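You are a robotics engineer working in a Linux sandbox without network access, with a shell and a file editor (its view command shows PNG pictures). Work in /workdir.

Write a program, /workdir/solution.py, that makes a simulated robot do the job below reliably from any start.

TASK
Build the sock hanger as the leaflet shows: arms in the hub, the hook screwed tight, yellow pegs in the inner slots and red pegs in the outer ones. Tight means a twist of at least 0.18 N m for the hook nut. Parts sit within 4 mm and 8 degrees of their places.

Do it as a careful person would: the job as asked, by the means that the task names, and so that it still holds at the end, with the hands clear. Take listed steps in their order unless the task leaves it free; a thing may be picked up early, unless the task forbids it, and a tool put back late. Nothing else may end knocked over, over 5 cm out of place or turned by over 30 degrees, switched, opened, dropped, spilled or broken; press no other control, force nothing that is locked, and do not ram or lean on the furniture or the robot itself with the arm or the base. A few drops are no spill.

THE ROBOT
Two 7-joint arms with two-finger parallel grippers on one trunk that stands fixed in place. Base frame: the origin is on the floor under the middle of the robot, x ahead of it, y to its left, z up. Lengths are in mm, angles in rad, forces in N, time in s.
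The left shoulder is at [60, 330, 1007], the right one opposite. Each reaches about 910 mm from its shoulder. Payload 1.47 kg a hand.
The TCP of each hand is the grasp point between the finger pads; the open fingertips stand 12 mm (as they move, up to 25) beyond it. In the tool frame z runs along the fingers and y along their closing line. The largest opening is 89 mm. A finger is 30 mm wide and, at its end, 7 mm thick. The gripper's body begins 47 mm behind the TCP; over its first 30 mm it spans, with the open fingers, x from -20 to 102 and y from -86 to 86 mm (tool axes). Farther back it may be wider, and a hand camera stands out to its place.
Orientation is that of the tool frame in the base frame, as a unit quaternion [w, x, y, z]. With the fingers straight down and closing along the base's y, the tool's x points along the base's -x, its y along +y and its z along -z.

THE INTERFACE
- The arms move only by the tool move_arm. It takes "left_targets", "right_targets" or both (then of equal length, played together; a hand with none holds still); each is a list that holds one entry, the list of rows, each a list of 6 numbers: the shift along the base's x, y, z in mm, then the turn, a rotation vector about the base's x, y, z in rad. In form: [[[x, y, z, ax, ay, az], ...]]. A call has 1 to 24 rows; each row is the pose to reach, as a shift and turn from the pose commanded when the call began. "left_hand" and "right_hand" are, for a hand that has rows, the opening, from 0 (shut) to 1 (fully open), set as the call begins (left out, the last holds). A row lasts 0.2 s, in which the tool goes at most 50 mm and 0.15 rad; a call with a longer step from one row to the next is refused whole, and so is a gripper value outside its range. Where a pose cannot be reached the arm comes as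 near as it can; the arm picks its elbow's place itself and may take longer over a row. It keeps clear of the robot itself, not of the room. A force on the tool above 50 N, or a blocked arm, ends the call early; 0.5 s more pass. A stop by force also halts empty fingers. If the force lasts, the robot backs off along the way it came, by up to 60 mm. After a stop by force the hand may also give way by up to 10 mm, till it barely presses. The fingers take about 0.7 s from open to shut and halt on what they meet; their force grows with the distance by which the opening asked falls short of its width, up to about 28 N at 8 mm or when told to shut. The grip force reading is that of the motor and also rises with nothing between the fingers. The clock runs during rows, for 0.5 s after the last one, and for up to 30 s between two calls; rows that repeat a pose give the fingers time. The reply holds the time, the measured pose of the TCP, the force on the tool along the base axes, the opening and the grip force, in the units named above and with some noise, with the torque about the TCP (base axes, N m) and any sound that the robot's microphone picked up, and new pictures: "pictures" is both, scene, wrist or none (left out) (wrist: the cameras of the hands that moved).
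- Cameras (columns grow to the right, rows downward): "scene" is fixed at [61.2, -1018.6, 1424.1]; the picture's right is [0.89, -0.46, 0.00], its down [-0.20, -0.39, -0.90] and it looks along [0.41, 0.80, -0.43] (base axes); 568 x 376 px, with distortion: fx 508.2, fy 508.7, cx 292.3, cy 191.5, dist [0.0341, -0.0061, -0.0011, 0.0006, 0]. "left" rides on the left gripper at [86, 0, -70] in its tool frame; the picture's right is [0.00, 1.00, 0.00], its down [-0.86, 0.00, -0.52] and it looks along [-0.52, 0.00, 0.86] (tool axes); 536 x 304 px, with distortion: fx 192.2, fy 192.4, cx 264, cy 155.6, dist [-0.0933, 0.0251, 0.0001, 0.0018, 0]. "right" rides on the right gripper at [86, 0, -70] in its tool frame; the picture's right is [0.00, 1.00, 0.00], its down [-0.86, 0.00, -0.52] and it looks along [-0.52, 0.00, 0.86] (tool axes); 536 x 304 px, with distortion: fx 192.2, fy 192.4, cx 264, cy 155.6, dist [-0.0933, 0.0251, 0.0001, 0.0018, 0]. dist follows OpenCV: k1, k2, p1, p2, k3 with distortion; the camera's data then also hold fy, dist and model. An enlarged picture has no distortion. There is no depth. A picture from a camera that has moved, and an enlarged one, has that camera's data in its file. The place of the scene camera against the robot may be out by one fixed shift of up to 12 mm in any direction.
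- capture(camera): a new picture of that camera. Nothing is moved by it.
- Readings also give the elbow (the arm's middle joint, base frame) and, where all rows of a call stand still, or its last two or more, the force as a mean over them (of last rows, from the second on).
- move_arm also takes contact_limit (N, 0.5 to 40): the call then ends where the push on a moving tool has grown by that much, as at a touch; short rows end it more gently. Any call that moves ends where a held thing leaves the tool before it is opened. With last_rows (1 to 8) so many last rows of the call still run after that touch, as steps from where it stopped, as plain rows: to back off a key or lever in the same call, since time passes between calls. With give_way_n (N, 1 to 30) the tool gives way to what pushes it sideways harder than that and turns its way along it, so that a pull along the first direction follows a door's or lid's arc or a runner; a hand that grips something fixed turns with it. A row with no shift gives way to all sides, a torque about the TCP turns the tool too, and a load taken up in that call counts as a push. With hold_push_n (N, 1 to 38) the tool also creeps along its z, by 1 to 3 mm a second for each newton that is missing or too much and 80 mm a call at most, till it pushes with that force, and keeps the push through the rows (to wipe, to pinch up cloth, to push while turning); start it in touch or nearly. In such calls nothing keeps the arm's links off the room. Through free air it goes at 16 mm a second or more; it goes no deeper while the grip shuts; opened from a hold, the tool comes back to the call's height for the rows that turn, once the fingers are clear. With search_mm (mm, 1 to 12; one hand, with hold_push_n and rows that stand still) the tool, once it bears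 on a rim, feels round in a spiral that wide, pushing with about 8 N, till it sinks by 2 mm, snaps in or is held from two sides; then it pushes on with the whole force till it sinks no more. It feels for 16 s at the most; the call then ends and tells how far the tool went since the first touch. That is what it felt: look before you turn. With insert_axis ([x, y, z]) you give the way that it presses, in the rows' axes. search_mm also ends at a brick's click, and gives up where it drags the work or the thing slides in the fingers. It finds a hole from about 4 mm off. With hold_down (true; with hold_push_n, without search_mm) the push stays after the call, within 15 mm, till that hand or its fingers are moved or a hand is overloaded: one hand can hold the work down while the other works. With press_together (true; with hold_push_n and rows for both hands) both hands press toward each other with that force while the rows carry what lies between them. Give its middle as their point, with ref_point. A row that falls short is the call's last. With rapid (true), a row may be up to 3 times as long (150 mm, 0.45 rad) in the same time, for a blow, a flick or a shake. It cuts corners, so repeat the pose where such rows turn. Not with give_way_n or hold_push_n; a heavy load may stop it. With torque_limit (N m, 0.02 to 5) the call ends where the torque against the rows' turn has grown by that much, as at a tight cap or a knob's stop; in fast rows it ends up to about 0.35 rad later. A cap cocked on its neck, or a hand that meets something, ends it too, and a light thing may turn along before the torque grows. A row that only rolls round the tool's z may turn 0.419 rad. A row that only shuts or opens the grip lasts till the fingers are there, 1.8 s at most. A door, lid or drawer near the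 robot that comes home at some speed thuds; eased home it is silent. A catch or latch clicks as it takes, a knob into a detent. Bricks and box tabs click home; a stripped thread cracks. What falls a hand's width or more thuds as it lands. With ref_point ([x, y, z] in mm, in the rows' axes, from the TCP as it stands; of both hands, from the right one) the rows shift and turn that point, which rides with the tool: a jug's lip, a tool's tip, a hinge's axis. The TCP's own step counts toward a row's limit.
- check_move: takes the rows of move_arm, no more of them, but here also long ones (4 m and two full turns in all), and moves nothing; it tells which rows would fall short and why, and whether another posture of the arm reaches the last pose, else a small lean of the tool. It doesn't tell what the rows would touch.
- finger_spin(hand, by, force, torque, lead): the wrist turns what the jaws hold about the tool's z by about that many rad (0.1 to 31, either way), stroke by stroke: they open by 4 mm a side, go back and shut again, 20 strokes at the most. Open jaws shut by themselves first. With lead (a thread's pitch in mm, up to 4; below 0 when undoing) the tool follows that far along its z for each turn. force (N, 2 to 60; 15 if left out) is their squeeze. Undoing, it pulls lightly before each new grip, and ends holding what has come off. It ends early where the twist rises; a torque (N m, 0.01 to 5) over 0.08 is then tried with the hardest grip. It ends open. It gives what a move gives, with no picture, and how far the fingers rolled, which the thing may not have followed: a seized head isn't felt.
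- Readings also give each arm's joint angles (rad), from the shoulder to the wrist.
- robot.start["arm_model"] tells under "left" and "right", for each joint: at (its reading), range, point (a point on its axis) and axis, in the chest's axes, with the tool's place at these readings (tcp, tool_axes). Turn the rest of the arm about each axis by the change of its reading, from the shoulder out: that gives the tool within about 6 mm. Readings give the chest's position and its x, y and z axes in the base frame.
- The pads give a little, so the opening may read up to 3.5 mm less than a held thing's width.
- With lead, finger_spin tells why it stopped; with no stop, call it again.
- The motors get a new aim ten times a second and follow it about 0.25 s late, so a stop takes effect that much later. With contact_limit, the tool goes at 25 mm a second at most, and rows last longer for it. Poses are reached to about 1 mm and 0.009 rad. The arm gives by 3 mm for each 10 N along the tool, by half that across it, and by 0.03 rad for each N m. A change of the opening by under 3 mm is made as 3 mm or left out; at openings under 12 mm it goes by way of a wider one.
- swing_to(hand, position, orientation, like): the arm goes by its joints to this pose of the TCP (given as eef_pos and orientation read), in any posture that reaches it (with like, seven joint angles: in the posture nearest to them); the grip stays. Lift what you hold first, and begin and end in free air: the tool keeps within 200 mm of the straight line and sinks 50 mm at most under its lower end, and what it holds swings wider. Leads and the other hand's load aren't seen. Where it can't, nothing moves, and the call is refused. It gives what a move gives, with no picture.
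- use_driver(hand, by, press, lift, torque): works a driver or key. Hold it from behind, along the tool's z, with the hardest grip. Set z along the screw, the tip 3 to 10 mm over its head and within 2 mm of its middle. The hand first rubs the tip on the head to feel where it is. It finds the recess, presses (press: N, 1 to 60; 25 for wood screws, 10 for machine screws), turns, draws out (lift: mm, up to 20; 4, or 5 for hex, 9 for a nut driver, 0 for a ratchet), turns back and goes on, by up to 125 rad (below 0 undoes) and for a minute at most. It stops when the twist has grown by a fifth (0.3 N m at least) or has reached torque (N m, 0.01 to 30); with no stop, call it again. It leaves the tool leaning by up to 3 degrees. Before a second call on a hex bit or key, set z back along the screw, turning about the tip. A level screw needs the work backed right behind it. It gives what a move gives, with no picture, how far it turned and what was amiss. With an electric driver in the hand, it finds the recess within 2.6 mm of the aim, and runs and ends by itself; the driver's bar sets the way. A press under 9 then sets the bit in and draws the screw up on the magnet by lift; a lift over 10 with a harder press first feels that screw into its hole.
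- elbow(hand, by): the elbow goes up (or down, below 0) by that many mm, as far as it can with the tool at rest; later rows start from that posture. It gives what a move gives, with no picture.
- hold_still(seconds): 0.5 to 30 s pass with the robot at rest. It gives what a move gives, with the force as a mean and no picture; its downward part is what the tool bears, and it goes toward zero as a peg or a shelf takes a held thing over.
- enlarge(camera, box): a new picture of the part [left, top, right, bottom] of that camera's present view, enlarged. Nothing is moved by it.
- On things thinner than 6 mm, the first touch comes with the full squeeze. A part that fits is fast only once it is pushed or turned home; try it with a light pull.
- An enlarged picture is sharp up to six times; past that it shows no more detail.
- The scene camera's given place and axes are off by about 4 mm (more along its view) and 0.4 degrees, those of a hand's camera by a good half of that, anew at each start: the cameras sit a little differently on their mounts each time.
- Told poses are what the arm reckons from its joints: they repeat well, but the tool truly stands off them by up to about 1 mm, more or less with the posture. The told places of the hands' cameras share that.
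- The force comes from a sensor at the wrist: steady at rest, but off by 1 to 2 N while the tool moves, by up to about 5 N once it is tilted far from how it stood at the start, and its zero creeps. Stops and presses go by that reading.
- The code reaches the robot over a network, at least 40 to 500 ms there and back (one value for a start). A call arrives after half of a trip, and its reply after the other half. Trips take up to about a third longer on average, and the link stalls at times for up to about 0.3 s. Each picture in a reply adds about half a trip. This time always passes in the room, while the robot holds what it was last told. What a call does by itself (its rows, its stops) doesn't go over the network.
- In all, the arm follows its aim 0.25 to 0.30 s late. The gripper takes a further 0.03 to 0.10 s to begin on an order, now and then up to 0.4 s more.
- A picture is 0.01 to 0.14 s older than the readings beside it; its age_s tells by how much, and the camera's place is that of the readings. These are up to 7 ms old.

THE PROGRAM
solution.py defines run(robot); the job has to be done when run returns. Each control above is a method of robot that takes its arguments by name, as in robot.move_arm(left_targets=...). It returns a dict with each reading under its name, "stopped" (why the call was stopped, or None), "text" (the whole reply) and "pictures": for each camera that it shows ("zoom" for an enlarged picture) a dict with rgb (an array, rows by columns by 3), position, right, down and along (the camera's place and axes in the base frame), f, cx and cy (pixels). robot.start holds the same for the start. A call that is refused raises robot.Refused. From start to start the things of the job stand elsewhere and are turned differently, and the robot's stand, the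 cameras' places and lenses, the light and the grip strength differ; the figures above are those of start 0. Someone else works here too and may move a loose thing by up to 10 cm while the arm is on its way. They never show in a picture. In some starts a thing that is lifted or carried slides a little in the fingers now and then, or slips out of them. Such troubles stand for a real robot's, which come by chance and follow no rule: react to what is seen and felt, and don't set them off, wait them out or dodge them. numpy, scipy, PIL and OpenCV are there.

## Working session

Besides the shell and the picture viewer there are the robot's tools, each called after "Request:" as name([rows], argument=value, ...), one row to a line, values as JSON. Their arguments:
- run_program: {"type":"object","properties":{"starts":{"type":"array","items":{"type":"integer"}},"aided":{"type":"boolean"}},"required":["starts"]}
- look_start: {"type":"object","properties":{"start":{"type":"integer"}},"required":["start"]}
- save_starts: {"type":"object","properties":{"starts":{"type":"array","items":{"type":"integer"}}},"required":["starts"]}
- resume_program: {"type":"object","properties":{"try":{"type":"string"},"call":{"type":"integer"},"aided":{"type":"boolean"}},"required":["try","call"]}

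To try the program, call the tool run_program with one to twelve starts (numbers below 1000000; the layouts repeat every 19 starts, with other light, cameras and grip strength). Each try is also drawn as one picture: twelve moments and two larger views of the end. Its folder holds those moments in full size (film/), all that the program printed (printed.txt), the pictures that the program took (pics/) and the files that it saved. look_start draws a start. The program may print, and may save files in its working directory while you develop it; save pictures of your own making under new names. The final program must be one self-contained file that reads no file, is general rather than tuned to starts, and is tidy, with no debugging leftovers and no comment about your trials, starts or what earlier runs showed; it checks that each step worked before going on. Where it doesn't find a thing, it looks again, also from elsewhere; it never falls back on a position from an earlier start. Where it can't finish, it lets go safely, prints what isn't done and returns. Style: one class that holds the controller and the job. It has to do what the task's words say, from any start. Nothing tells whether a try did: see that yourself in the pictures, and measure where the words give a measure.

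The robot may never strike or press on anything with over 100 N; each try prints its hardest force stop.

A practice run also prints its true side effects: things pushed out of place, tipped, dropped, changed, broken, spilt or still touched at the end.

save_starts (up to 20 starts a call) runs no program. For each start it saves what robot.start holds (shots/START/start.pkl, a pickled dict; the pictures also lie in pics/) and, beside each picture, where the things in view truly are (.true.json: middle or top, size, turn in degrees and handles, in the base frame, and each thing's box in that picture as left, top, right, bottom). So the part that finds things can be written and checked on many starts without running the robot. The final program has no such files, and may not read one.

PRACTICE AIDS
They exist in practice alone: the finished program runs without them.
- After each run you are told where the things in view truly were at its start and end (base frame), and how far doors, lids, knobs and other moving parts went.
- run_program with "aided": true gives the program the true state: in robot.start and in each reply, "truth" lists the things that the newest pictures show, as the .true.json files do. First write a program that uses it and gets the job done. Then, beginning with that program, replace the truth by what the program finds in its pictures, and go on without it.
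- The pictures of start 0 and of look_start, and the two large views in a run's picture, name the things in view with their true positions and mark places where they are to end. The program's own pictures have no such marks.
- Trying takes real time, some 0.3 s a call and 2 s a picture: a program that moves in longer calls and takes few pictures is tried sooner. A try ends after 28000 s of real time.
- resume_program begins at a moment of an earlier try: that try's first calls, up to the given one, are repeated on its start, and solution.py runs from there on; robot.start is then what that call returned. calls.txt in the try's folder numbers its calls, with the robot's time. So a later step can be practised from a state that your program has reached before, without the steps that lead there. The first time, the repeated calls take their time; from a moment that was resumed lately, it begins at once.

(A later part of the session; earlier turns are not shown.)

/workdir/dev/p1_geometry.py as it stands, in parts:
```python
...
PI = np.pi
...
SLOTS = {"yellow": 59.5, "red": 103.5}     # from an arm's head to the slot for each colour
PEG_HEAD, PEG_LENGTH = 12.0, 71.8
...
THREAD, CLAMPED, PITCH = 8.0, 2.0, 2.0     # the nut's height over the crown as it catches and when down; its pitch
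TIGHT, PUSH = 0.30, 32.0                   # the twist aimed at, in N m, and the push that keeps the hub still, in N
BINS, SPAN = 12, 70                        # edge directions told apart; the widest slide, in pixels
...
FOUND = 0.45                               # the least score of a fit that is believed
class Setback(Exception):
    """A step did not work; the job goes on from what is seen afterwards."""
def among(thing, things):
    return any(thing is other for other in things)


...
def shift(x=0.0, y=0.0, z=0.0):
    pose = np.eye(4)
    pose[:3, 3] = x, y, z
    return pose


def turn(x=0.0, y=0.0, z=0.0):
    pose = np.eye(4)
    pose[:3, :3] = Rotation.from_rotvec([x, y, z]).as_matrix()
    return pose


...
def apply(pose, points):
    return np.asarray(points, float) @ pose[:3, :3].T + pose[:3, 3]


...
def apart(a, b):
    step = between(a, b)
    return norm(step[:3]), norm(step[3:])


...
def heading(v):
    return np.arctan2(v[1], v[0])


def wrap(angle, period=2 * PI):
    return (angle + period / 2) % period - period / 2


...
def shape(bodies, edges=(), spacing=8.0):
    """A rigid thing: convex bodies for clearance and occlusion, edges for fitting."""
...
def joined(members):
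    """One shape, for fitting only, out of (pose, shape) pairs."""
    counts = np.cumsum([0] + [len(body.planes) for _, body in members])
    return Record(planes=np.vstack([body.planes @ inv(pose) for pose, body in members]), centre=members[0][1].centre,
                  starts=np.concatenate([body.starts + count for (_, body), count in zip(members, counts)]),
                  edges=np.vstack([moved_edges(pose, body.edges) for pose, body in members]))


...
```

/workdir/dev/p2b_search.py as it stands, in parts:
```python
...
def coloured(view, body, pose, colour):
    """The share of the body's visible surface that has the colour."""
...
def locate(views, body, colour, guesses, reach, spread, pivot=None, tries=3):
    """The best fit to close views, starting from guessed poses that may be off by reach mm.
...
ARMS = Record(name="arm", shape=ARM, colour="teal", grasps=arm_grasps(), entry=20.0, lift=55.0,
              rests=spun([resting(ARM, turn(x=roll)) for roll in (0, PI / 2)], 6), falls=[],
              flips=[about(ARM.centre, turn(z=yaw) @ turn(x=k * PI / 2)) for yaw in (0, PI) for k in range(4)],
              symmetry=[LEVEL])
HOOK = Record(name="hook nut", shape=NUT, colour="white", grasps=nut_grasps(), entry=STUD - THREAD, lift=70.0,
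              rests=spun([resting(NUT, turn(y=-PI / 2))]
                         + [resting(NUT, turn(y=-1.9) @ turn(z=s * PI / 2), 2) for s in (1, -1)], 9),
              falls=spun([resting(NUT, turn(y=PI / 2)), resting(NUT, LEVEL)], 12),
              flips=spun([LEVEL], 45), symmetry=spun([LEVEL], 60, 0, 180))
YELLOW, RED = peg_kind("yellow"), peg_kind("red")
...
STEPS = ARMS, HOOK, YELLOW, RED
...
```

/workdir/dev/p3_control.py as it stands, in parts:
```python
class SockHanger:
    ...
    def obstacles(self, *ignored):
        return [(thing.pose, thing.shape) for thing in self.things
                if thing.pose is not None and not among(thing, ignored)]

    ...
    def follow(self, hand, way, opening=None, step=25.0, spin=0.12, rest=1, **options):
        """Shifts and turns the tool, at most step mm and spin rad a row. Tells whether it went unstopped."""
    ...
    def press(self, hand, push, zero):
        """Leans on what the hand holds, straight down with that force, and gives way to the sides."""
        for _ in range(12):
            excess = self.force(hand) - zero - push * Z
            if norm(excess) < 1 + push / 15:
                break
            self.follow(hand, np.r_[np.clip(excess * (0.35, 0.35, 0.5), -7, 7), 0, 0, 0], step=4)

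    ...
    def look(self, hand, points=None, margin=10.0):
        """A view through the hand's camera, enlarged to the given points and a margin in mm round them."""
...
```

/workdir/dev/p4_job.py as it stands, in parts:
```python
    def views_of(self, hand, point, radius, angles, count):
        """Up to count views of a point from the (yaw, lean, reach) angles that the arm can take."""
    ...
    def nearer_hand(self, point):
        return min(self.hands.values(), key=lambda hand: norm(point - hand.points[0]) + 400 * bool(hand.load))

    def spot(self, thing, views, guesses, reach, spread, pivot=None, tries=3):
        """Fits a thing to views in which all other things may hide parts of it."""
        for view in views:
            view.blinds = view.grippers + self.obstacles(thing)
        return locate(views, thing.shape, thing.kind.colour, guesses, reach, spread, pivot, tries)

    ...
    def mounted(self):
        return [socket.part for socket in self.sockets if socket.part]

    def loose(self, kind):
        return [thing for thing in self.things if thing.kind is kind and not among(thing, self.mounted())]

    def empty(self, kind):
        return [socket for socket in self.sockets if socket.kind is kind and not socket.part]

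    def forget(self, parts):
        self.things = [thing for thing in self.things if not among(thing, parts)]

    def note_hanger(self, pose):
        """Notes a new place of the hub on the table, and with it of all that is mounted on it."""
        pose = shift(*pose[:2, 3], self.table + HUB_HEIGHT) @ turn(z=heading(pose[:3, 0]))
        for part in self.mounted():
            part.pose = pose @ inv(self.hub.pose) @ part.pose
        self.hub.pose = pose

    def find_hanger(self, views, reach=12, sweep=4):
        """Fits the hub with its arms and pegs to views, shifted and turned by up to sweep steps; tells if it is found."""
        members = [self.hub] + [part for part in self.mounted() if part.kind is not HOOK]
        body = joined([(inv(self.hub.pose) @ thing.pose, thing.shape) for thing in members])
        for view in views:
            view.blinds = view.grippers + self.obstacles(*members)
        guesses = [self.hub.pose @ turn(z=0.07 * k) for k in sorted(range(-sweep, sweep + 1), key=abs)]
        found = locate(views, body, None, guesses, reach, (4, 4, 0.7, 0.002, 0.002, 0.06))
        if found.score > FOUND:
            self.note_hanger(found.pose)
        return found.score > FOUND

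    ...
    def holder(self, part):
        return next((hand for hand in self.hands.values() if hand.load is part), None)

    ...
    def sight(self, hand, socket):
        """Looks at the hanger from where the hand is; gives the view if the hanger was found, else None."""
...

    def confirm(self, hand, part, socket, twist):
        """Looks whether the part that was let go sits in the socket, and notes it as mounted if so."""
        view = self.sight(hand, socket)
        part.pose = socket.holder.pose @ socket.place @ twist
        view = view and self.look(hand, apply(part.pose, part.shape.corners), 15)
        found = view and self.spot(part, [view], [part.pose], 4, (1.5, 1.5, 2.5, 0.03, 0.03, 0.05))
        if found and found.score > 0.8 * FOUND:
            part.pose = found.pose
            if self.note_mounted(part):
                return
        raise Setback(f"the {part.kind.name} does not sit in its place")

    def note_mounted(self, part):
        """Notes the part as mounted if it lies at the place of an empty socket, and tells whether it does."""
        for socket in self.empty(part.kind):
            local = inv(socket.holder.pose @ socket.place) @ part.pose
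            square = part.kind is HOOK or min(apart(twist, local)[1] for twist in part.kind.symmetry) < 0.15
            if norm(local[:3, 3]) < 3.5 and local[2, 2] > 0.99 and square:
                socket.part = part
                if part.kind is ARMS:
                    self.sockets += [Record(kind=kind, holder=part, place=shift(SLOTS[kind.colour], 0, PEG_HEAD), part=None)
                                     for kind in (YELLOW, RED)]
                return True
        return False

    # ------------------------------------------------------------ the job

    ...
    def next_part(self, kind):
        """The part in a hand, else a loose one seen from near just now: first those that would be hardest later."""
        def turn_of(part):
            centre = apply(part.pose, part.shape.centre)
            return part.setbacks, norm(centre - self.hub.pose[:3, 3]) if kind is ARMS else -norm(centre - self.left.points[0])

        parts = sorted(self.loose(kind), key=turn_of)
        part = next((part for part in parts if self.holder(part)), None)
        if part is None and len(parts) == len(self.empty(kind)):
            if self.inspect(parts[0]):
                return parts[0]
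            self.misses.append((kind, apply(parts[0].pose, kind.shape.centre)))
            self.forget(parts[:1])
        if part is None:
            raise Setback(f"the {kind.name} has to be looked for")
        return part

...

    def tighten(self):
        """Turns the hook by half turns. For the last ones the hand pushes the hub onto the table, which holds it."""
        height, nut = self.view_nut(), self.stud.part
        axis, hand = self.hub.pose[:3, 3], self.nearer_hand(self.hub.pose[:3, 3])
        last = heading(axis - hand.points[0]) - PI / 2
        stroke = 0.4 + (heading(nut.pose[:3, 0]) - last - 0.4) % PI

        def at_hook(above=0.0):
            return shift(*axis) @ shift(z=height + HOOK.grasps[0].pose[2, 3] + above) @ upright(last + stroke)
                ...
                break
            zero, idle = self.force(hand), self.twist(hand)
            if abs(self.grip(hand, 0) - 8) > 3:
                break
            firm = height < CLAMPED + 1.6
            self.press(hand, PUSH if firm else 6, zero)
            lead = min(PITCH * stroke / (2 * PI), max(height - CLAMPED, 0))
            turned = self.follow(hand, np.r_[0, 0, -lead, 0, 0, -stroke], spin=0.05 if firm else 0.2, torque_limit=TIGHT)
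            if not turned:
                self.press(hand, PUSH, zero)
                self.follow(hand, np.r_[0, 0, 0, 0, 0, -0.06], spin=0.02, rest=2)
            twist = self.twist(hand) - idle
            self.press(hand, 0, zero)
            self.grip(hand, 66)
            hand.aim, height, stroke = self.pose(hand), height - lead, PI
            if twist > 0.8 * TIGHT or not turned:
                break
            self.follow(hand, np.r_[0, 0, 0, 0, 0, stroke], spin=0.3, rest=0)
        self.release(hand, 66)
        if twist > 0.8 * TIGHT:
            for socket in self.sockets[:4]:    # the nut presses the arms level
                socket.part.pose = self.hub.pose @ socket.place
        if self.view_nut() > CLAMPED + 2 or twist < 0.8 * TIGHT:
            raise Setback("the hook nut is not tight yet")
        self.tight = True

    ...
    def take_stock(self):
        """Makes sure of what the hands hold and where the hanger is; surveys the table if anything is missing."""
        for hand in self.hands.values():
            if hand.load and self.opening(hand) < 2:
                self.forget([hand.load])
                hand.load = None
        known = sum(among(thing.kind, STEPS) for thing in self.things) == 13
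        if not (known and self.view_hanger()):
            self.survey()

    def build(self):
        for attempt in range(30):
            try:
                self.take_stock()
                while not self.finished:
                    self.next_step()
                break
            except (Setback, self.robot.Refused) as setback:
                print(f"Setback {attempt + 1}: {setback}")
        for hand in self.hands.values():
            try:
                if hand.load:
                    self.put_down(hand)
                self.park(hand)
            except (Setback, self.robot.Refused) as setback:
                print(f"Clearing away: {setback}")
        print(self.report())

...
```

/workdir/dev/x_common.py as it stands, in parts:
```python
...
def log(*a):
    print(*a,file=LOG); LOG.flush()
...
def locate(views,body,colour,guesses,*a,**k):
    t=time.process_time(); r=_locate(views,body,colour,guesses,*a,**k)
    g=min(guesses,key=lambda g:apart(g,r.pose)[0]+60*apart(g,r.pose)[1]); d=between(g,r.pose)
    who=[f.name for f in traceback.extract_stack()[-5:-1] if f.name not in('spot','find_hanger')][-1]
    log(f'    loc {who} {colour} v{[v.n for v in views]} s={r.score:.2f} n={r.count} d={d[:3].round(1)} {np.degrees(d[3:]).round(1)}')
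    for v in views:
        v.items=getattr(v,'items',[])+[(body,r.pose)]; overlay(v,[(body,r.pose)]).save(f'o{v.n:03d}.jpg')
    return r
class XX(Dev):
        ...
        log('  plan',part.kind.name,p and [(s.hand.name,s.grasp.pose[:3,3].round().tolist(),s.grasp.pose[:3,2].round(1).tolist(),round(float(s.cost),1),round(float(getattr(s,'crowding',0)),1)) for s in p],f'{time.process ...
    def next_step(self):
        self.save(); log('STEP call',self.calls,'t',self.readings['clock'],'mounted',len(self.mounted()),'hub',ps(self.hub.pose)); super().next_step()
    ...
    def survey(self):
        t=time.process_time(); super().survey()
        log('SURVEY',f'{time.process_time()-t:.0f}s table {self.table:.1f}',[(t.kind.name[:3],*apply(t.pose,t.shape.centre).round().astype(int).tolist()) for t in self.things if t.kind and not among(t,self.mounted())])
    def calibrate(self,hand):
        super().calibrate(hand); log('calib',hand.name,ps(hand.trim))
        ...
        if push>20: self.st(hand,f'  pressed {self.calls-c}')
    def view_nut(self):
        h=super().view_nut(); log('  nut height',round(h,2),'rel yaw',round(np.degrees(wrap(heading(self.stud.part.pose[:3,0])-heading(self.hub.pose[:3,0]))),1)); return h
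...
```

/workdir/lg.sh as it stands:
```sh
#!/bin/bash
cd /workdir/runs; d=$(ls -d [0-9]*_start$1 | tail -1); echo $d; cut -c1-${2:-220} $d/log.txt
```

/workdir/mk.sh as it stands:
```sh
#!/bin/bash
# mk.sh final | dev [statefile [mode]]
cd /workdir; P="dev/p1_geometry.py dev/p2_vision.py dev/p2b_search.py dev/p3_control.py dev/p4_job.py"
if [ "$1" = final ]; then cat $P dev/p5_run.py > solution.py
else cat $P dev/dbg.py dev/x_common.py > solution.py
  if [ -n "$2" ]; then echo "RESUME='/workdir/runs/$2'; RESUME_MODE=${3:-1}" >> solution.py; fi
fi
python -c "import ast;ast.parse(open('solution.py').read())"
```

View /tmp/m.png

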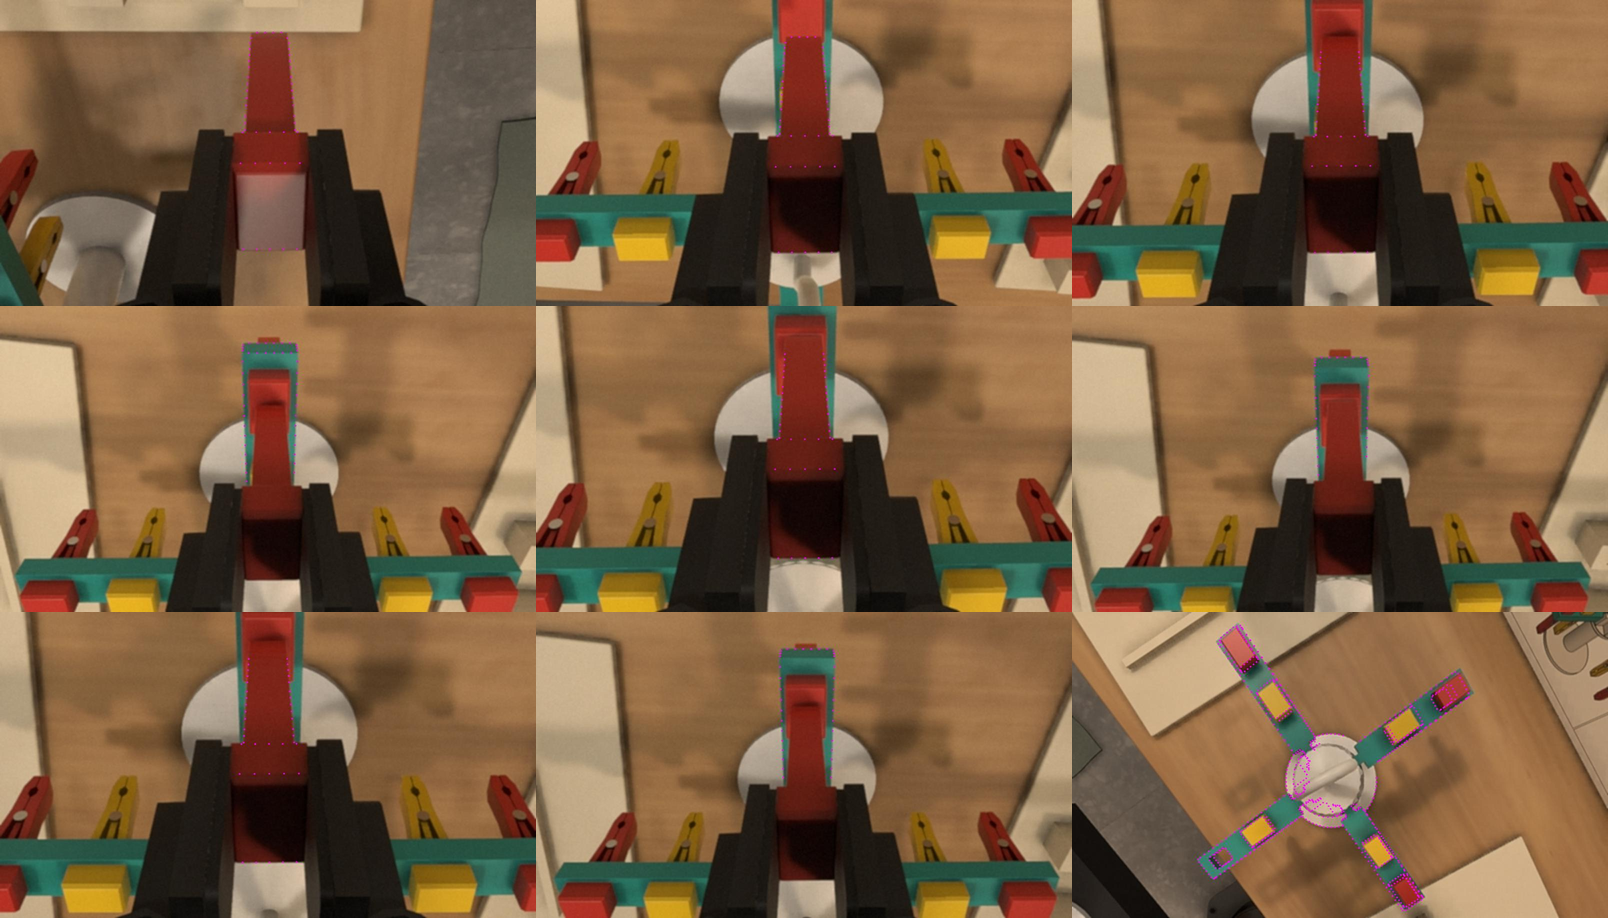

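```bash
cd /workdir/dev; cat > ed.py <<'E'
def sub(f,a,b,n=1):
    s=open(f).read(); assert s.count(a)>=1,(f,a); assert n==0 or s.count(a)==1,('many',f,a); open(f,'w').write(s.replace(a,b))
def block(f,start,end,new):
    s=open(f).read(); assert s.count(start)==1,(start,s.count(start)); i=s.index(start); j=s.index(end,i+len(start)) if end else len(s); open(f,'w').write(s[:i]+new+s[j:])
P1,P2,P2B,P3,P4='p1_geometry.py','p2_vision.py','p2b_search.py','p3_control.py','p4_job.py'
E
python - <<'E'
from ed import *
block(P4,'    def find_hanger(','    def calibrate(','''    def find_hanger(self, views, far=False):
        """Fits the hub with its arms to views, near its noted place or also far from it. Tells whether it is found."""
        members = [self.hub] + [part for part in self.mounted() if part.kind is ARMS]
        body = joined([(inv(self.hub.pose) @ thing.pose, thing.shape) for thing in members])
        for view in views:
            view.blinds = view.grippers + self.obstacles(*members)
        offsets, steps, reach = ((0, -80, 80), 11, 45) if far else ((0,), 4, 12)
        guesses = [shift(x, y) @ self.hub.pose @ turn(z=0.07 * k)
                   for x, y in product(offsets, repeat=2) for k in sorted(range(-steps, steps + 1), key=abs)]
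        found = locate(views, body, None, guesses, reach, (4, 4, 0.7, 0.002, 0.002, 0.06))
        if found.score > FOUND:
            self.note_hanger(found.pose)
        return found.score > FOUND

    def view_hanger(self, count=1):
        """Views of the whole hanger from above, if it stands about where it is thought to; else none."""
        centre = apply(self.hub.pose, (0, 0, -20))
        angles = [(0.6, 0, 330), (-0.6, 0, 330), (0, 0.3, 330), (0, 0.7, 340), (0.6, 0.7, 340), (0, 0.85, 400)]
        views = self.views_of(self.nearer_hand(centre), centre, 135, angles, count)
        return views if self.find_hanger(views) or (self.find_hanger(views, True) and self.find_hanger(views)) else []

    def audit(self, views):
        """Corrects the notes on arms and pegs where views of the hanger plainly show a socket filled or empty."""
        for socket in self.sockets:
            kind, pose = socket.kind, socket.holder.pose @ socket.place
            if kind is HOOK or (kind is ARMS and self.stud.part):
                continue
            near = [part for part in self.loose(kind) if not self.holder(part) and apart(part.pose, pose)[0] < 30]
            part = socket.part or (near + [Record(kind=kind, shape=kind.shape, setbacks=0)])[0]
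            found = self.spot(part, views, [pose], 2, (1, 1, 2, 0.02, 0.03, 0.05), pose, 1)
            share = max(coloured(view, kind.shape, found.pose, kind.colour) for view in views)
            if socket.part and found.score < 0.7 * FOUND and share < 0.3:
                socket.part = None
                self.forget([part])
            elif not socket.part and found.score > FOUND and share > 0.3:
                part.pose = found.pose
                self.things += [] if near else [part]
                self.note_mounted(part)

''')
block(P4,'    def confirm(','    # ------------------------------------------------------------ the job','''    def confirm(self, hand, part, socket, twist):
        """Looks whether the part that was let go sits in the socket, and notes it as mounted if so."""
        view = self.sight(hand, socket)
        part.pose = socket.holder.pose @ socket.place @ twist
        view = view and self.look(hand, apply(part.pose, part.shape.corners), 15)
        found = view and self.spot(part, [view], [part.pose], 4, (1, 1, 1.5, 0.03, 0.03, 0.05))
        if found and found.score > 0.8 * FOUND:
            part.pose = found.pose
            if self.note_mounted(part):
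                return
        raise Setback(f"the {part.kind.name} is not seen in its place")

    def note_mounted(self, part):
        """Notes the part as mounted if it lies at the place of an empty socket, and tells whether it does."""
        for socket in self.empty(part.kind):
            local = inv(socket.holder.pose @ socket.place) @ part.pose
            square = part.kind is HOOK or min(apart(twist, local)[1] for twist in part.kind.symmetry) < 0.15
            if norm(local[:2, 3]) < 3.5 and abs(local[2, 3]) < 4.5 and local[2, 2] > 0.99 and square:
                socket.part = part
                return True
        return False

''')
block(P4,'        def turn_of(part):','        parts = sorted','''        def turn_of(part):
            centre = apply(part.pose, part.shape.centre)
            from_hub = norm(centre - self.hub.pose[:3, 3])
            on_hanger = centre[2] > self.table + 65 and from_hub < 140
            return not on_hanger, part.setbacks, from_hub if kind is ARMS else -norm(centre - self.left.points[0])

''')
sub(P4,'''            if not turned:
                self.press(hand, PUSH, zero)
                self.follow(hand, np.r_[0, 0, 0, 0, 0, -0.06], spin=0.02, rest=2)
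            twist = self.twist(hand) - idle
''','''            twist = self.twist(hand) - idle if turned else self.prove_twist(hand, zero, idle)
''')
sub(P4,'''    def tighten(self):''','''    def prove_twist(self, hand, zero, idle):
        """Pushes the hub down and turns on by small steps; gives the twist that the nut bears at rest."""
        self.press(hand, PUSH, zero)
        for _ in range(8):
            self.follow(hand, np.r_[0, 0, 0, 0, 0, -0.02], rest=2)
            if self.twist(hand) - idle > TIGHT:
                break
        return self.twist(hand) - idle

    def tighten(self):''')
block(P4,'''        if twist > 0.8 * TIGHT:
            for socket''','    def next_step(','''        if twist > TIGHT:
            for socket in self.sockets[:4]:    # the nut presses the arms level
                socket.part.pose = self.hub.pose @ socket.place
        if self.view_nut() > CLAMPED + 2 or twist < TIGHT:
            raise Setback("the hook nut is not tight yet")
        self.tight = True
        self.sockets += [Record(kind=kind, holder=seat.part, place=shift(SLOTS[kind.colour], 0, PEG_HEAD), part=None)
                         for seat in self.sockets[:4] for kind in (YELLOW, RED)]

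    def review(self):
        """Looks at the finished hanger from two sides."""
        views = self.view_hanger(2)
        if not views:
            raise Setback("the hanger is no longer where it was")
        self.audit(views)
        if not all(socket.part for socket in self.sockets):
            raise Setback("a peg is not seen in its slot")
        self.finished = True

''')
sub(P4,'''            if twist > 0.8 * TIGHT or not turned:
                break''','''            if twist > TIGHT:
                break''')
sub(P4,'''            hand.aim, height, stroke = self.pose(hand), height - lead, PI
''','''            back = wrap(last - heading(hand.aim[:3, 0]), 2 * PI) + PI
            hand.aim, height, stroke = self.pose(hand), height - lead, PI
''') if False else None
sub(P4,'''            if twist > TIGHT:
                break
            self.follow(hand, np.r_[0, 0, 0, 0, 0, stroke]''','''            if twist > TIGHT or not turned:
                break
            self.follow(hand, np.r_[0, 0, 0, 0, 0, stroke]''')
block(P4,'''        known = sum(among''','    def build(','''        views = self.hub.pose is not None and self.view_hanger(2 if self.mounted() else 1)
        if views:
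            self.audit(views)
        if not views or sum(among(thing.kind, STEPS) for thing in self.things) != 13 or not self.left.calibrated:
            self.survey()

''')
sub(P1,'TIGHT, PUSH = 0.30, 32.0                   # the twist aimed at, in N m, and the push that keeps the hub still, in N','TIGHT, PUSH = 0.25, 29.0                   # the least twist accepted, in N m, and the push that holds the hub, in N')
sub('x_common.py',"if f.name not in('spot','find_hanger')","if f.name not in('spot','find_hanger','<genexpr>')")
sub('x_common.py',"    def view_nut(self):","""    def prove_twist(self,*a):
        c=self.calls; t=super().prove_twist(*a); log('  TWIST',round(t,2),self.calls-c); return t
    def view_nut(self):""")
E
grep -n "def tighten" -A48 p4_job.py | head -70; cd ..; ./mk.sh dev
```

```text
575:    def tighten(self):
576-        """Turns the hook by half turns. For the last ones the hand pushes the hub onto the table, which holds it."""
577-        height, nut = self.view_nut(), self.stud.part
578-        axis, hand = self.hub.pose[:3, 3], self.nearer_hand(self.hub.pose[:3, 3])
579-        last = heading(axis - hand.points[0]) - PI / 2
580-        stroke = 0.4 + (heading(nut.pose[:3, 0]) - last - 0.4) % PI
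581-
582-        def at_hook(above=0.0):
583-            return shift(*axis) @ shift(z=height + HOOK.grasps[0].pose[2, 3] + above) @ upright(last + stroke)
584-
585-        self.grip(hand, 66)
586-        self.travel(hand, at_hook(65))
587-        if not self.sight(hand, self.stud):
588-            raise Setback("the hanger is no longer where it was")
589-        axis, twist = self.hub.pose[:3, 3], 0.0
590-        for _ in range(14):
591-            if not self.move(hand, at_hook(), step=4, contact_limit=5, rest=2):
592-                break
593-            zero, idle = self.force(hand), self.twist(hand)
594-            if abs(self.grip(hand, 0) - 8) > 3:
595-                break
596-            firm = height < CLAMPED + 1.6
597-            self.press(hand, PUSH if firm else 6, zero)
598-            lead = min(PITCH * stroke / (2 * PI), max(height - CLAMPED, 0))
599-            turned = self.follow(hand, np.r_[0, 0, -lead, 0, 0, -stroke], spin=0.05 if firm else 0.2, torque_limit=TIGHT)
600-            twist = self.twist(hand) - idle if turned else self.prove_twist(hand, zero, idle)
601-            self.press(hand, 0, zero)
602-            self.grip(hand, 66)
603-            hand.aim, height, stroke = self.pose(hand), height - lead, PI
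604-            if twist > TIGHT or not turned:
605-                break
606-            self.follow(hand, np.r_[0, 0, 0, 0, 0, stroke], spin=0.3, rest=0)
607-        self.release(hand, 66)
608-        if twist > TIGHT:
609-            for socket in self.sockets[:4]:    # the nut presses the arms level
610-                socket.part.pose = self.hub.pose @ socket.place
611-        if self.view_nut() > CLAMPED + 2 or twist < TIGHT:
612-            raise Setback("the hook nut is not tight yet")
613-        self.tight = True
614-        self.sockets += [Record(kind=kind, holder=seat.part, place=shift(SLOTS[kind.colour], 0, PEG_HEAD), part=None)
615-                         for seat in self.sockets[:4] for kind in (YELLOW, RED)]
616-
617-    def review(self):
618-        """Looks at the finished hanger from two sides."""
619-        views = self.view_hanger(2)
620-        if not views:
621-            raise Setback("the hanger is no longer where it was")
622-        self.audit(views)
623-        if not all(socket.part for socket in self.sockets):
```

```bash
cd /workdir/dev; python - <<'E'
from ed import *
block(P4,'    def prove_twist(','    def tighten(','''    def prove_twist(self, hand, zero, idle):
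        """Pushes the hub down ever harder and turns on by small steps; gives the twist that the nut bears at rest."""
        for push in np.linspace(PUSH, PUSH + 12, 8):
            self.press(hand, push, zero)
            self.follow(hand, np.r_[0, 0, 0, 0, 0, -0.02], rest=2)
            if self.twist(hand) - idle > TIGHT:
                break
        return self.twist(hand) - idle

''')
sub(P4,'''            twist = self.twist(hand) - idle if turned else self.prove_twist(hand, zero, idle)
''','''            seated = not turned or self.twist(hand) - idle > TIGHT / 2
            twist = self.prove_twist(hand, zero, idle) if seated else 0.0
''')
sub(P4,'''            if twist > TIGHT or not turned:
''','''            if seated:
''')
sub(P1,'TIGHT, PUSH = 0.25, 29.0  ','TIGHT, PUSH = 0.25, 28.0  ')
E
cd ..; ./mk.sh dev
```

```text
(no output)
```

Request:
run_program(starts=[21,22,23,24,25,26])

```text
start 21: the program ran to its end; ended at 1128 s after 664 calls; force stops 0; side effects: none; picture: runs/019_start21/film.png
truly, at the start (base frame, mm): sock hanger hub middle [499.0, 168.0, 798.0], turned 37.0 degrees; hanger arm middle [317.0, 376.0, 758.0], turned -104.0 degrees; hanger peg middle [326.0, -236.0, 784.0], turned -97.0 degrees; hanger peg middle [337.0, -133.0, 784.0], turned -97.0 degrees; hanger arm middle [305.0, 517.0, 754.0], turned 82.0 degrees; hanger peg middle [394.0, -296.0, 784.0], turned -97.0 degrees; hanger peg middle [320.0, -288.0, 784.0], turned -97.0 degrees; hanger arm middle [450.0, 516.0, 755.0], turned -43.0 degrees; hanger peg middle [406.0, -193.0, 784.0], turned -97.0 degrees; hanger peg middle [400.0, -245.0, 784.0], turned -97.0 degrees; hanger arm middle [566.0, 303.0, 748.0], turned 46.0 degrees;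 hanger peg middle [332.0, -185.0, 784.0], turned -97.0 degrees; hanger peg middle [412.0, -141.0, 784.0], turned -97.0 degrees; hook nut middle [522.0, -170.0, 773.0], turned 15.0 degrees; sock hanger leaflet middle [742.0, 113.0, 873.0], turned -92.0 degrees; hanger peg board middle [418.0, -221.0, 758.0], turned -97.0 degrees
truly, at the end (base frame, mm): sock hanger hub middle [501.0, 167.0, 798.0], turned 39.0 degrees; hanger arm middle [456.0, 225.0, 835.0], turned 129.0 degrees; hanger peg middle [456.0, 223.0, 821.0], turned 129.0 degrees; hanger peg middle [591.0, 239.0, 821.0], turned 39.0 degrees; hanger arm middle [547.0, 110.0, 835.0], turned -51.0 degrees; hanger peg middle [546.0, 111.0, 821.0], turned -51.0 degrees; hanger peg middle [573.0, 77.0, 821.0], turned -51.0 degrees; hanger arm middle [444.0, 122.0, 835.0], turned -141.0 degrees; hanger peg middle [557.0, 211.0, 821.0], turned 39.0 degrees; hanger peg middle [429.0, 258.0, 821.0], turned 129.0 degrees; hanger arm middle [558.0, 213.0, 835.0], turned 39.0 degrees; hanger peg middle [445.0, 123.0, 821.0], turned -141.0 degrees; hanger peg middle [411.0, 95.0, 821.0], turned -141.0 degrees; hook nut middle [501.0, 167.0, 887.0], turned 33.0 degrees; hanger arm board middle [422.0, 419.0, 748.0], turned -95.0 degrees
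The sock hanger is built.

start 22: the program ran to its end; ended at 1513 s after 804 calls; force stops 0; side effects: none; picture: runs/019_start22/film.png
truly, at the start (base frame, mm): sock hanger hub middle [727.0, 146.0, 798.0], turned 71.0 degrees; hanger arm middle [571.0, 517.0, 755.0], turned -65.0 degrees; hanger peg middle [540.0, -125.0, 784.0], turned -89.0 degrees; hanger peg middle [538.0, -21.0, 784.0], turned -89.0 degrees; hanger arm middle [579.0, 374.0, 757.0], turned -81.0 degrees; hanger peg middle [616.0, -175.0, 784.0], turned -89.0 degrees; hanger peg middle [541.0, -177.0, 784.0], turned -89.0 degrees; hanger arm middle [698.0, 404.0, 756.0], turned -43.0 degrees; hanger peg middle [614.0, -71.0, 784.0], turned -89.0 degrees; hanger peg middle [615.0, -123.0, 784.0], turned -89.0 degrees; hanger arm middle [720.0, 529.0, 755.0], turned 136.0 degrees; hanger peg middle [539.0, -73.0, 784.0], turned -89.0 degrees; hanger peg middle [613.0, -19.0, 784.0], turned -89.0 degrees; hook nut middle [739.0, -47.0, 771.0], turned -2.0 degrees; hanger peg board middle [630.0, -97.0, 758.0], turned -89.0 degrees
truly, at the end (base frame, mm): sock hanger hub middle [520.0, 163.0, 798.0], turned 69.0 degrees; hanger arm middle [493.0, 95.0, 835.0], turned -111.0 degrees; hanger peg middle [546.0, 229.0, 821.0], turned 69.0 degrees; hanger peg middle [627.0, 121.0, 821.0], turned -21.0 degrees; hanger arm middle [546.0, 231.0, 835.0], turned 69.0 degrees; hanger peg middle [453.0, 189.0, 821.0], turned 159.0 degrees; hanger peg middle [478.0, 55.0, 821.0], turned -112.0 degrees; hanger arm middle [452.0, 190.0, 835.0], turned 159.0 degrees; hanger peg middle [494.0, 96.0, 821.0], turned -111.0 degrees; hanger peg middle [411.0, 205.0, 821.0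], turned 158.0 degrees; hanger arm middle [588.0, 136.0, 835.0], turned -21.0 degrees; hanger peg middle [586.0, 137.0, 821.0], turned -21.0 degrees; hanger peg middle [561.0, 271.0, 821.0], turned 69.0 degrees; hook nut middle [520.0, 163.0, 887.0], turned 65.0 degrees
The sock hanger is built.

start 23: the program ran to its end; ended at 2937 s after 1924 calls; force stops 0; side effects: none; picture: runs/019_start23/film.png
truly, at the start (base frame, mm): sock hanger hub middle [411.0, 187.0, 798.0], turned 154.0 degrees; hanger arm middle [291.0, 561.0, 753.0], turned -165.0 degrees; hanger peg middle [336.0, -167.0, 784.0], turned -86.0 degrees; hanger peg middle [328.0, -63.0, 784.0], turned -86.0 degrees; hanger arm middle [332.0, 353.0, 753.0], turned -139.0 degrees; hanger peg middle [415.0, -213.0, 784.0], turned -86.0 degrees; hanger peg middle [340.0, -218.0, 784.0], turned -86.0 degrees; hanger arm middle [468.0, 494.0, 755.0], turned 92.0 degrees; hanger peg middle [407.0, -109.0, 784.0], turned -86.0 degrees; hanger peg middle [411.0, -161.0, 784.0], turned -86.0 degrees; hanger arm middle [530.0, 461.0, 755.0], turned -85.0 degrees; hanger peg middle [332.0, -115.0, 784.0], turned -86.0 degrees; hanger peg middle [403.0, -57.0, 784.0], turned -86.0 degrees; hook nut middle [495.0, -221.0, 773.0], turned 75.0 degrees; hanger peg board middle [424.0, -134.0, 758.0], turned -86.0 degrees; yellow plug middle [624.0, -167.0, 754.0], turned -90.0 degrees
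truly, at the end (base frame, mm): sock hanger hub middle [409.0, 186.0, 798.0], turned 158.0 degrees; hanger arm middle [509.0, 195.0, 751.0], turned 137.0 degrees; hanger peg middle [336.0, -167.0, 784.0], turned -86.0 degrees; hanger peg middle [328.0, -63.0, 784.0], turned -86.0 degrees; hanger arm middle [341.0, 213.0, 833.0], turned 158.0 degrees; hanger peg middle [415.0, -213.0, 784.0], turned -86.0 degrees; hanger peg middle [340.0, -218.0, 784.0], turned -86.0 degrees; hanger arm middle [382.0, 118.0, 833.0], turned -112.0 degrees; hanger peg middle [407.0, -109.0, 784.0], turned -86.0 degrees; hanger peg middle [411.0, -161.0, 784.0], turned -86.0 degrees; hanger arm middle [435.0, 254.0, 833.0], turned 68.0 degrees; hanger peg middle [332.0, -115.0, 784.0], turned -86.0 degrees; hanger peg middle [403.0, -57.0, 784.0], turned -86.0 degrees; hook nut middle [495.0, -221.0, 773.0], turned 75.0 degrees; hanger arm board middle [412.0, 476.0, 748.0], turned -85.0 degrees
Not done: 1 x arm not mounted, 1 x hook nut not mounted, 4 x yellow peg not mounted, 4 x red peg not mounted, hook nut not tight

start 24: the program ran to its end; ended at 1232 s after 744 calls; force stops 0; side effects: none; picture: runs/019_start24/film.png
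truly, at the start (base frame, mm): sock hanger hub middle [660.0, 143.0, 798.0], turned 151.0 degrees; hanger arm middle [473.0, 304.0, 752.0], turned -150.0 degrees; hanger peg middle [486.0, -247.0, 784.0], turned -91.0 degrees; hanger peg middle [488.0, -143.0, 784.0], turned -91.0 degrees; hanger arm middle [646.0, 383.0, 756.0], turned 167.0 degrees; hanger peg middle [561.0, -301.0, 784.0], turned -91.0 degrees; hanger peg middle [486.0, -299.0, 784.0], turned -91.0 degrees; hanger arm middle [418.0, 449.0, 751.0], turned -91.0 degrees; hanger peg middle [562.0, -197.0, 784.0], turned -91.0 degrees; hanger peg middle [561.0, -249.0, 784.0], turned -91.0 degrees; hanger arm middle [676.0, 511.0, 755.0], turned 46.0 degrees; hanger peg middle [487.0, -195.0, 784.0], turned -91.0 degrees; hanger peg middle [563.0, -145.0, 784.0], turned -91.0 degrees; hook nut middle [609.0, -127.0, 773.0], turned 103.0 degrees; hanger peg board middle [577.0, -223.0, 758.0], turned -91.0 degrees
truly, at the end (base frame, mm): sock hanger hub middle [503.0, 49.0, 798.0], turned 145.0 degrees; hanger arm middle [544.0, 109.0, 835.0], turned 56.0 degrees; hanger peg middle [562.0, 8.0, 821.0], turned -35.0 degrees; hanger peg middle [568.0, 143.0, 813.0], turned 56.0 degrees; hanger arm middle [443.0, 90.0, 835.0], turned 146.0 degrees; hanger peg middle [443.0, 89.0, 821.0], turned 146.0 degrees; hanger peg middle [599.0, -17.0, 821.0], turned -34.0 degrees; hanger arm middle [461.0, -11.0, 835.0], turned -125.0 degrees; hanger peg middle [543.0, 108.0, 813.0], turned 55.0 degrees; hanger peg middle [407.0, 114.0, 821.0], turned 146.0 degrees; hanger arm middle [563.0, 7.0, 835.0], turned -34.0 degrees; hanger peg middle [461.0, -10.0, 821.0], turned -125.0 degrees; hanger peg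 middle [437.0, -47.0, 821.0], turned -125.0 degrees; hook nut middle [503.0, 49.0, 887.0], turned 48.0 degrees
The sock hanger is built.

start 25: the program ran to its end; ended at 1017 s after 707 calls; force stops 0; side effects: none; picture: runs/019_start25/film.png
truly, at the start (base frame, mm): sock hanger hub middle [581.0, 125.0, 798.0], turned -102.0 degrees; hanger arm middle [446.0, 458.0, 750.0], turned 51.0 degrees; hanger peg middle [469.0, -246.0, 784.0], turned -91.0 degrees; hanger peg middle [470.0, -142.0, 784.0], turned -91.0 degrees; hanger arm middle [459.0, 309.0, 755.0], turned -111.0 degrees; hanger peg middle [544.0, -299.0, 784.0], turned -91.0 degrees; hanger peg middle [469.0, -298.0, 784.0], turned -91.0 degrees; hanger arm middle [578.0, 349.0, 758.0], turned -123.0 degrees; hanger peg middle [545.0, -195.0, 784.0], turned -91.0 degrees; hanger peg middle [544.0, -247.0, 784.0], turned -91.0 degrees; hanger arm middle [661.0, 327.0, 756.0], turned 78.0 degrees; hanger peg middle [470.0, -194.0, 784.0], turned -91.0 degrees; hanger peg middle [545.0, -143.0, 784.0], turned -91.0 degrees; hook nut middle [674.0, -128.0, 773.0], turned -8.0 degrees; hanger peg board middle [560.0, -221.0, 758.0], turned -91.0 degrees; yellow plug middle [774.0, -309.0, 754.0], turned -90.0 degrees
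truly, at the end (base frame, mm): sock hanger hub middle [582.0, 121.0, 798.0], turned -109.0 degrees; hanger arm middle [651.0, 98.0, 835.0], turned -19.0 degrees; hanger peg middle [605.0, 189.0, 821.0], turned -109.0 degrees; hanger peg middle [691.0, 84.0, 821.0], turned -19.0 degrees; hanger arm middle [513.0, 145.0, 835.0], turned 161.0 degrees; hanger peg middle [559.0, 54.0, 821.0], turned -109.0 degrees; hanger peg middle [545.0, 12.0, 821.0], turned -108.0 degrees; hanger arm middle [559.0, 52.0, 835.0], turned -109.0 degrees; hanger peg middle [515.0, 144.0, 821.0], turned 161.0 degrees; hanger peg middle [473.0, 159.0, 821.0], turned 161.0 degrees; hanger arm middle [606.0, 191.0, 835.0], turned 71.0 degrees; hanger peg middle [650.0, 98.0, 821.0], turned -19.0 degrees; hanger peg middle [619.0, 231.0, 821.0], turned -108.0 degrees; hook nut middle [582.0, 121.0, 887.0], turned 66.0 degrees
The sock hanger is built.

start 26: the program ran to its end; ended at 1098 s after 671 calls; force stops 0; side effects: none; picture: runs/019_start26/film.png
truly, at the start (base frame, mm): sock hanger hub middle [482.0, 107.0, 798.0], turned 13.0 degrees; hanger arm middle [397.0, 338.0, 755.0], turned 179.0 degrees; hanger peg middle [372.0, -218.0, 784.0], turned -89.0 degrees; hanger peg middle [370.0, -114.0, 784.0], turned -89.0 degrees; hanger arm middle [360.0, 500.0, 755.0], turned -88.0 degrees; hanger peg middle [447.0, -269.0, 784.0], turned -89.0 degrees; hanger peg middle [372.0, -270.0, 784.0], turned -89.0 degrees; hanger arm middle [573.0, 311.0, 754.0], turned -24.0 degrees; hanger peg middle [446.0, -165.0, 784.0], turned -89.0 degrees; hanger peg middle [446.0, -217.0, 784.0], turned -89.0 degrees; hanger arm middle [573.0, 464.0, 755.0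], turned 169.0 degrees; hanger peg middle [371.0, -166.0, 784.0], turned -89.0 degrees; hanger peg middle [445.0, -113.0, 784.0], turned -89.0 degrees; hook nut middle [403.0, -324.0, 771.0], turned -97.0 degrees; hanger peg board middle [461.0, -190.0, 758.0], turned -89.0 degrees; sock hanger leaflet middle [796.0, 105.0, 873.0], turned -89.0 degrees
truly, at the end (base frame, mm): sock hanger hub middle [486.0, 105.0, 798.0], turned 14.0 degrees; hanger arm middle [469.0, 176.0, 835.0], turned 104.0 degrees; hanger peg middle [555.0, 122.0, 821.0], turned 14.0 degrees; hanger peg middle [374.0, 78.0, 821.0], turned -166.0 degrees; hanger arm middle [504.0, 34.0, 835.0], turned -76.0 degrees; hanger peg middle [470.0, 174.0, 821.0], turned 104.0 degrees; hanger peg middle [515.0, -8.0, 821.0], turned -75.0 degrees; hanger arm middle [557.0, 122.0, 835.0], turned 14.0 degrees; hanger peg middle [417.0, 89.0, 821.0], turned -166.0 degrees; hanger peg middle [458.0, 217.0, 821.0], turned 104.0 degrees; hanger arm middle [415.0, 88.0, 835.0], turned -166.0 degrees; hanger peg middle [503.0, 36.0, 821.0], turned -76.0 degrees; hanger peg middle [598.0, 132.0, 821.0], turned 14.0 degrees; hook nut middle [486.0, 105.0, 887.0], turned 8.0 degrees; hanger arm board middle [480.0, 424.0, 748.0], turned -92.0 degrees
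The sock hanger is built.
```

```bash
cd /workdir; for s in 21 22 23 24 25 26; do echo "== $s"; ./lg.sh $s 150 | grep 'PRINT\|TWIST\|enters False\|SOUND\|better' | head -14; done
```

```text
== 21
better place None [1.19]
  TWIST 0.32 5
PRINT The sock hanger is built.
== 22
PRINT Setback 1: the hub is not where it was seen
better place [525.68 161.13] [12.86]
PRINT Setback 2: the arm has to be looked for
better place None [0.56]
PRINT Setback 3: the arm has to be looked for
better place None [0.58]
PRINT Setback 4: the fingers did not close well on the hook nut
  TWIST 0.26 4
PRINT The sock hanger is built.
== 23
better place None [0.41]
PRINT Setback 1: the arm has to be looked for
  enters False dz 10.5 [-0.5  0.1  0.5]
  enters False dz 10.7 [-0.3  0.1  0.5]
  enters False dz 10.7 [-0.6  0.4  0.4]
  enters False dz 10.5 [-0.6  0.3  0.5]
  enters False dz 10.3 [-0.6  0.2  0.9]
  enters False dz 10.8 [-0.2  0.3  0.6]
PRINT Setback 2: the arm did not go into its place
  enters False dz 10.6 [-0.5  0.2  0.4]
  enters False dz 10.6 [-0.9  0.4  0.5]
  enters False dz 10.5 [-0.9 -0.2  0.5]
  enters False dz 10.6 [-0.6  0.3  0.3]
  enters False dz 10.7 [-0.6  0.   0.2]
== 24
better place [509.73  52.89] [9.66]
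PRINT Setback 1: it found no way there; nothing moved
  TWIST 0.28 7
PRINT The sock hanger is built.
== 25
better place None [1.5]
PRINT Setback 1: it found no way there; nothing moved
  TWIST 0.26 3
  enters False dz 8.8 [ 0.5 -0.2  0.4]
  enters False dz 7.7 [ 0.2 -0.4  0.7]
PRINT The sock hanger is built.
== 26
better place None [0.]
  TWIST 0.35 7
PRINT The sock hanger is built.
```

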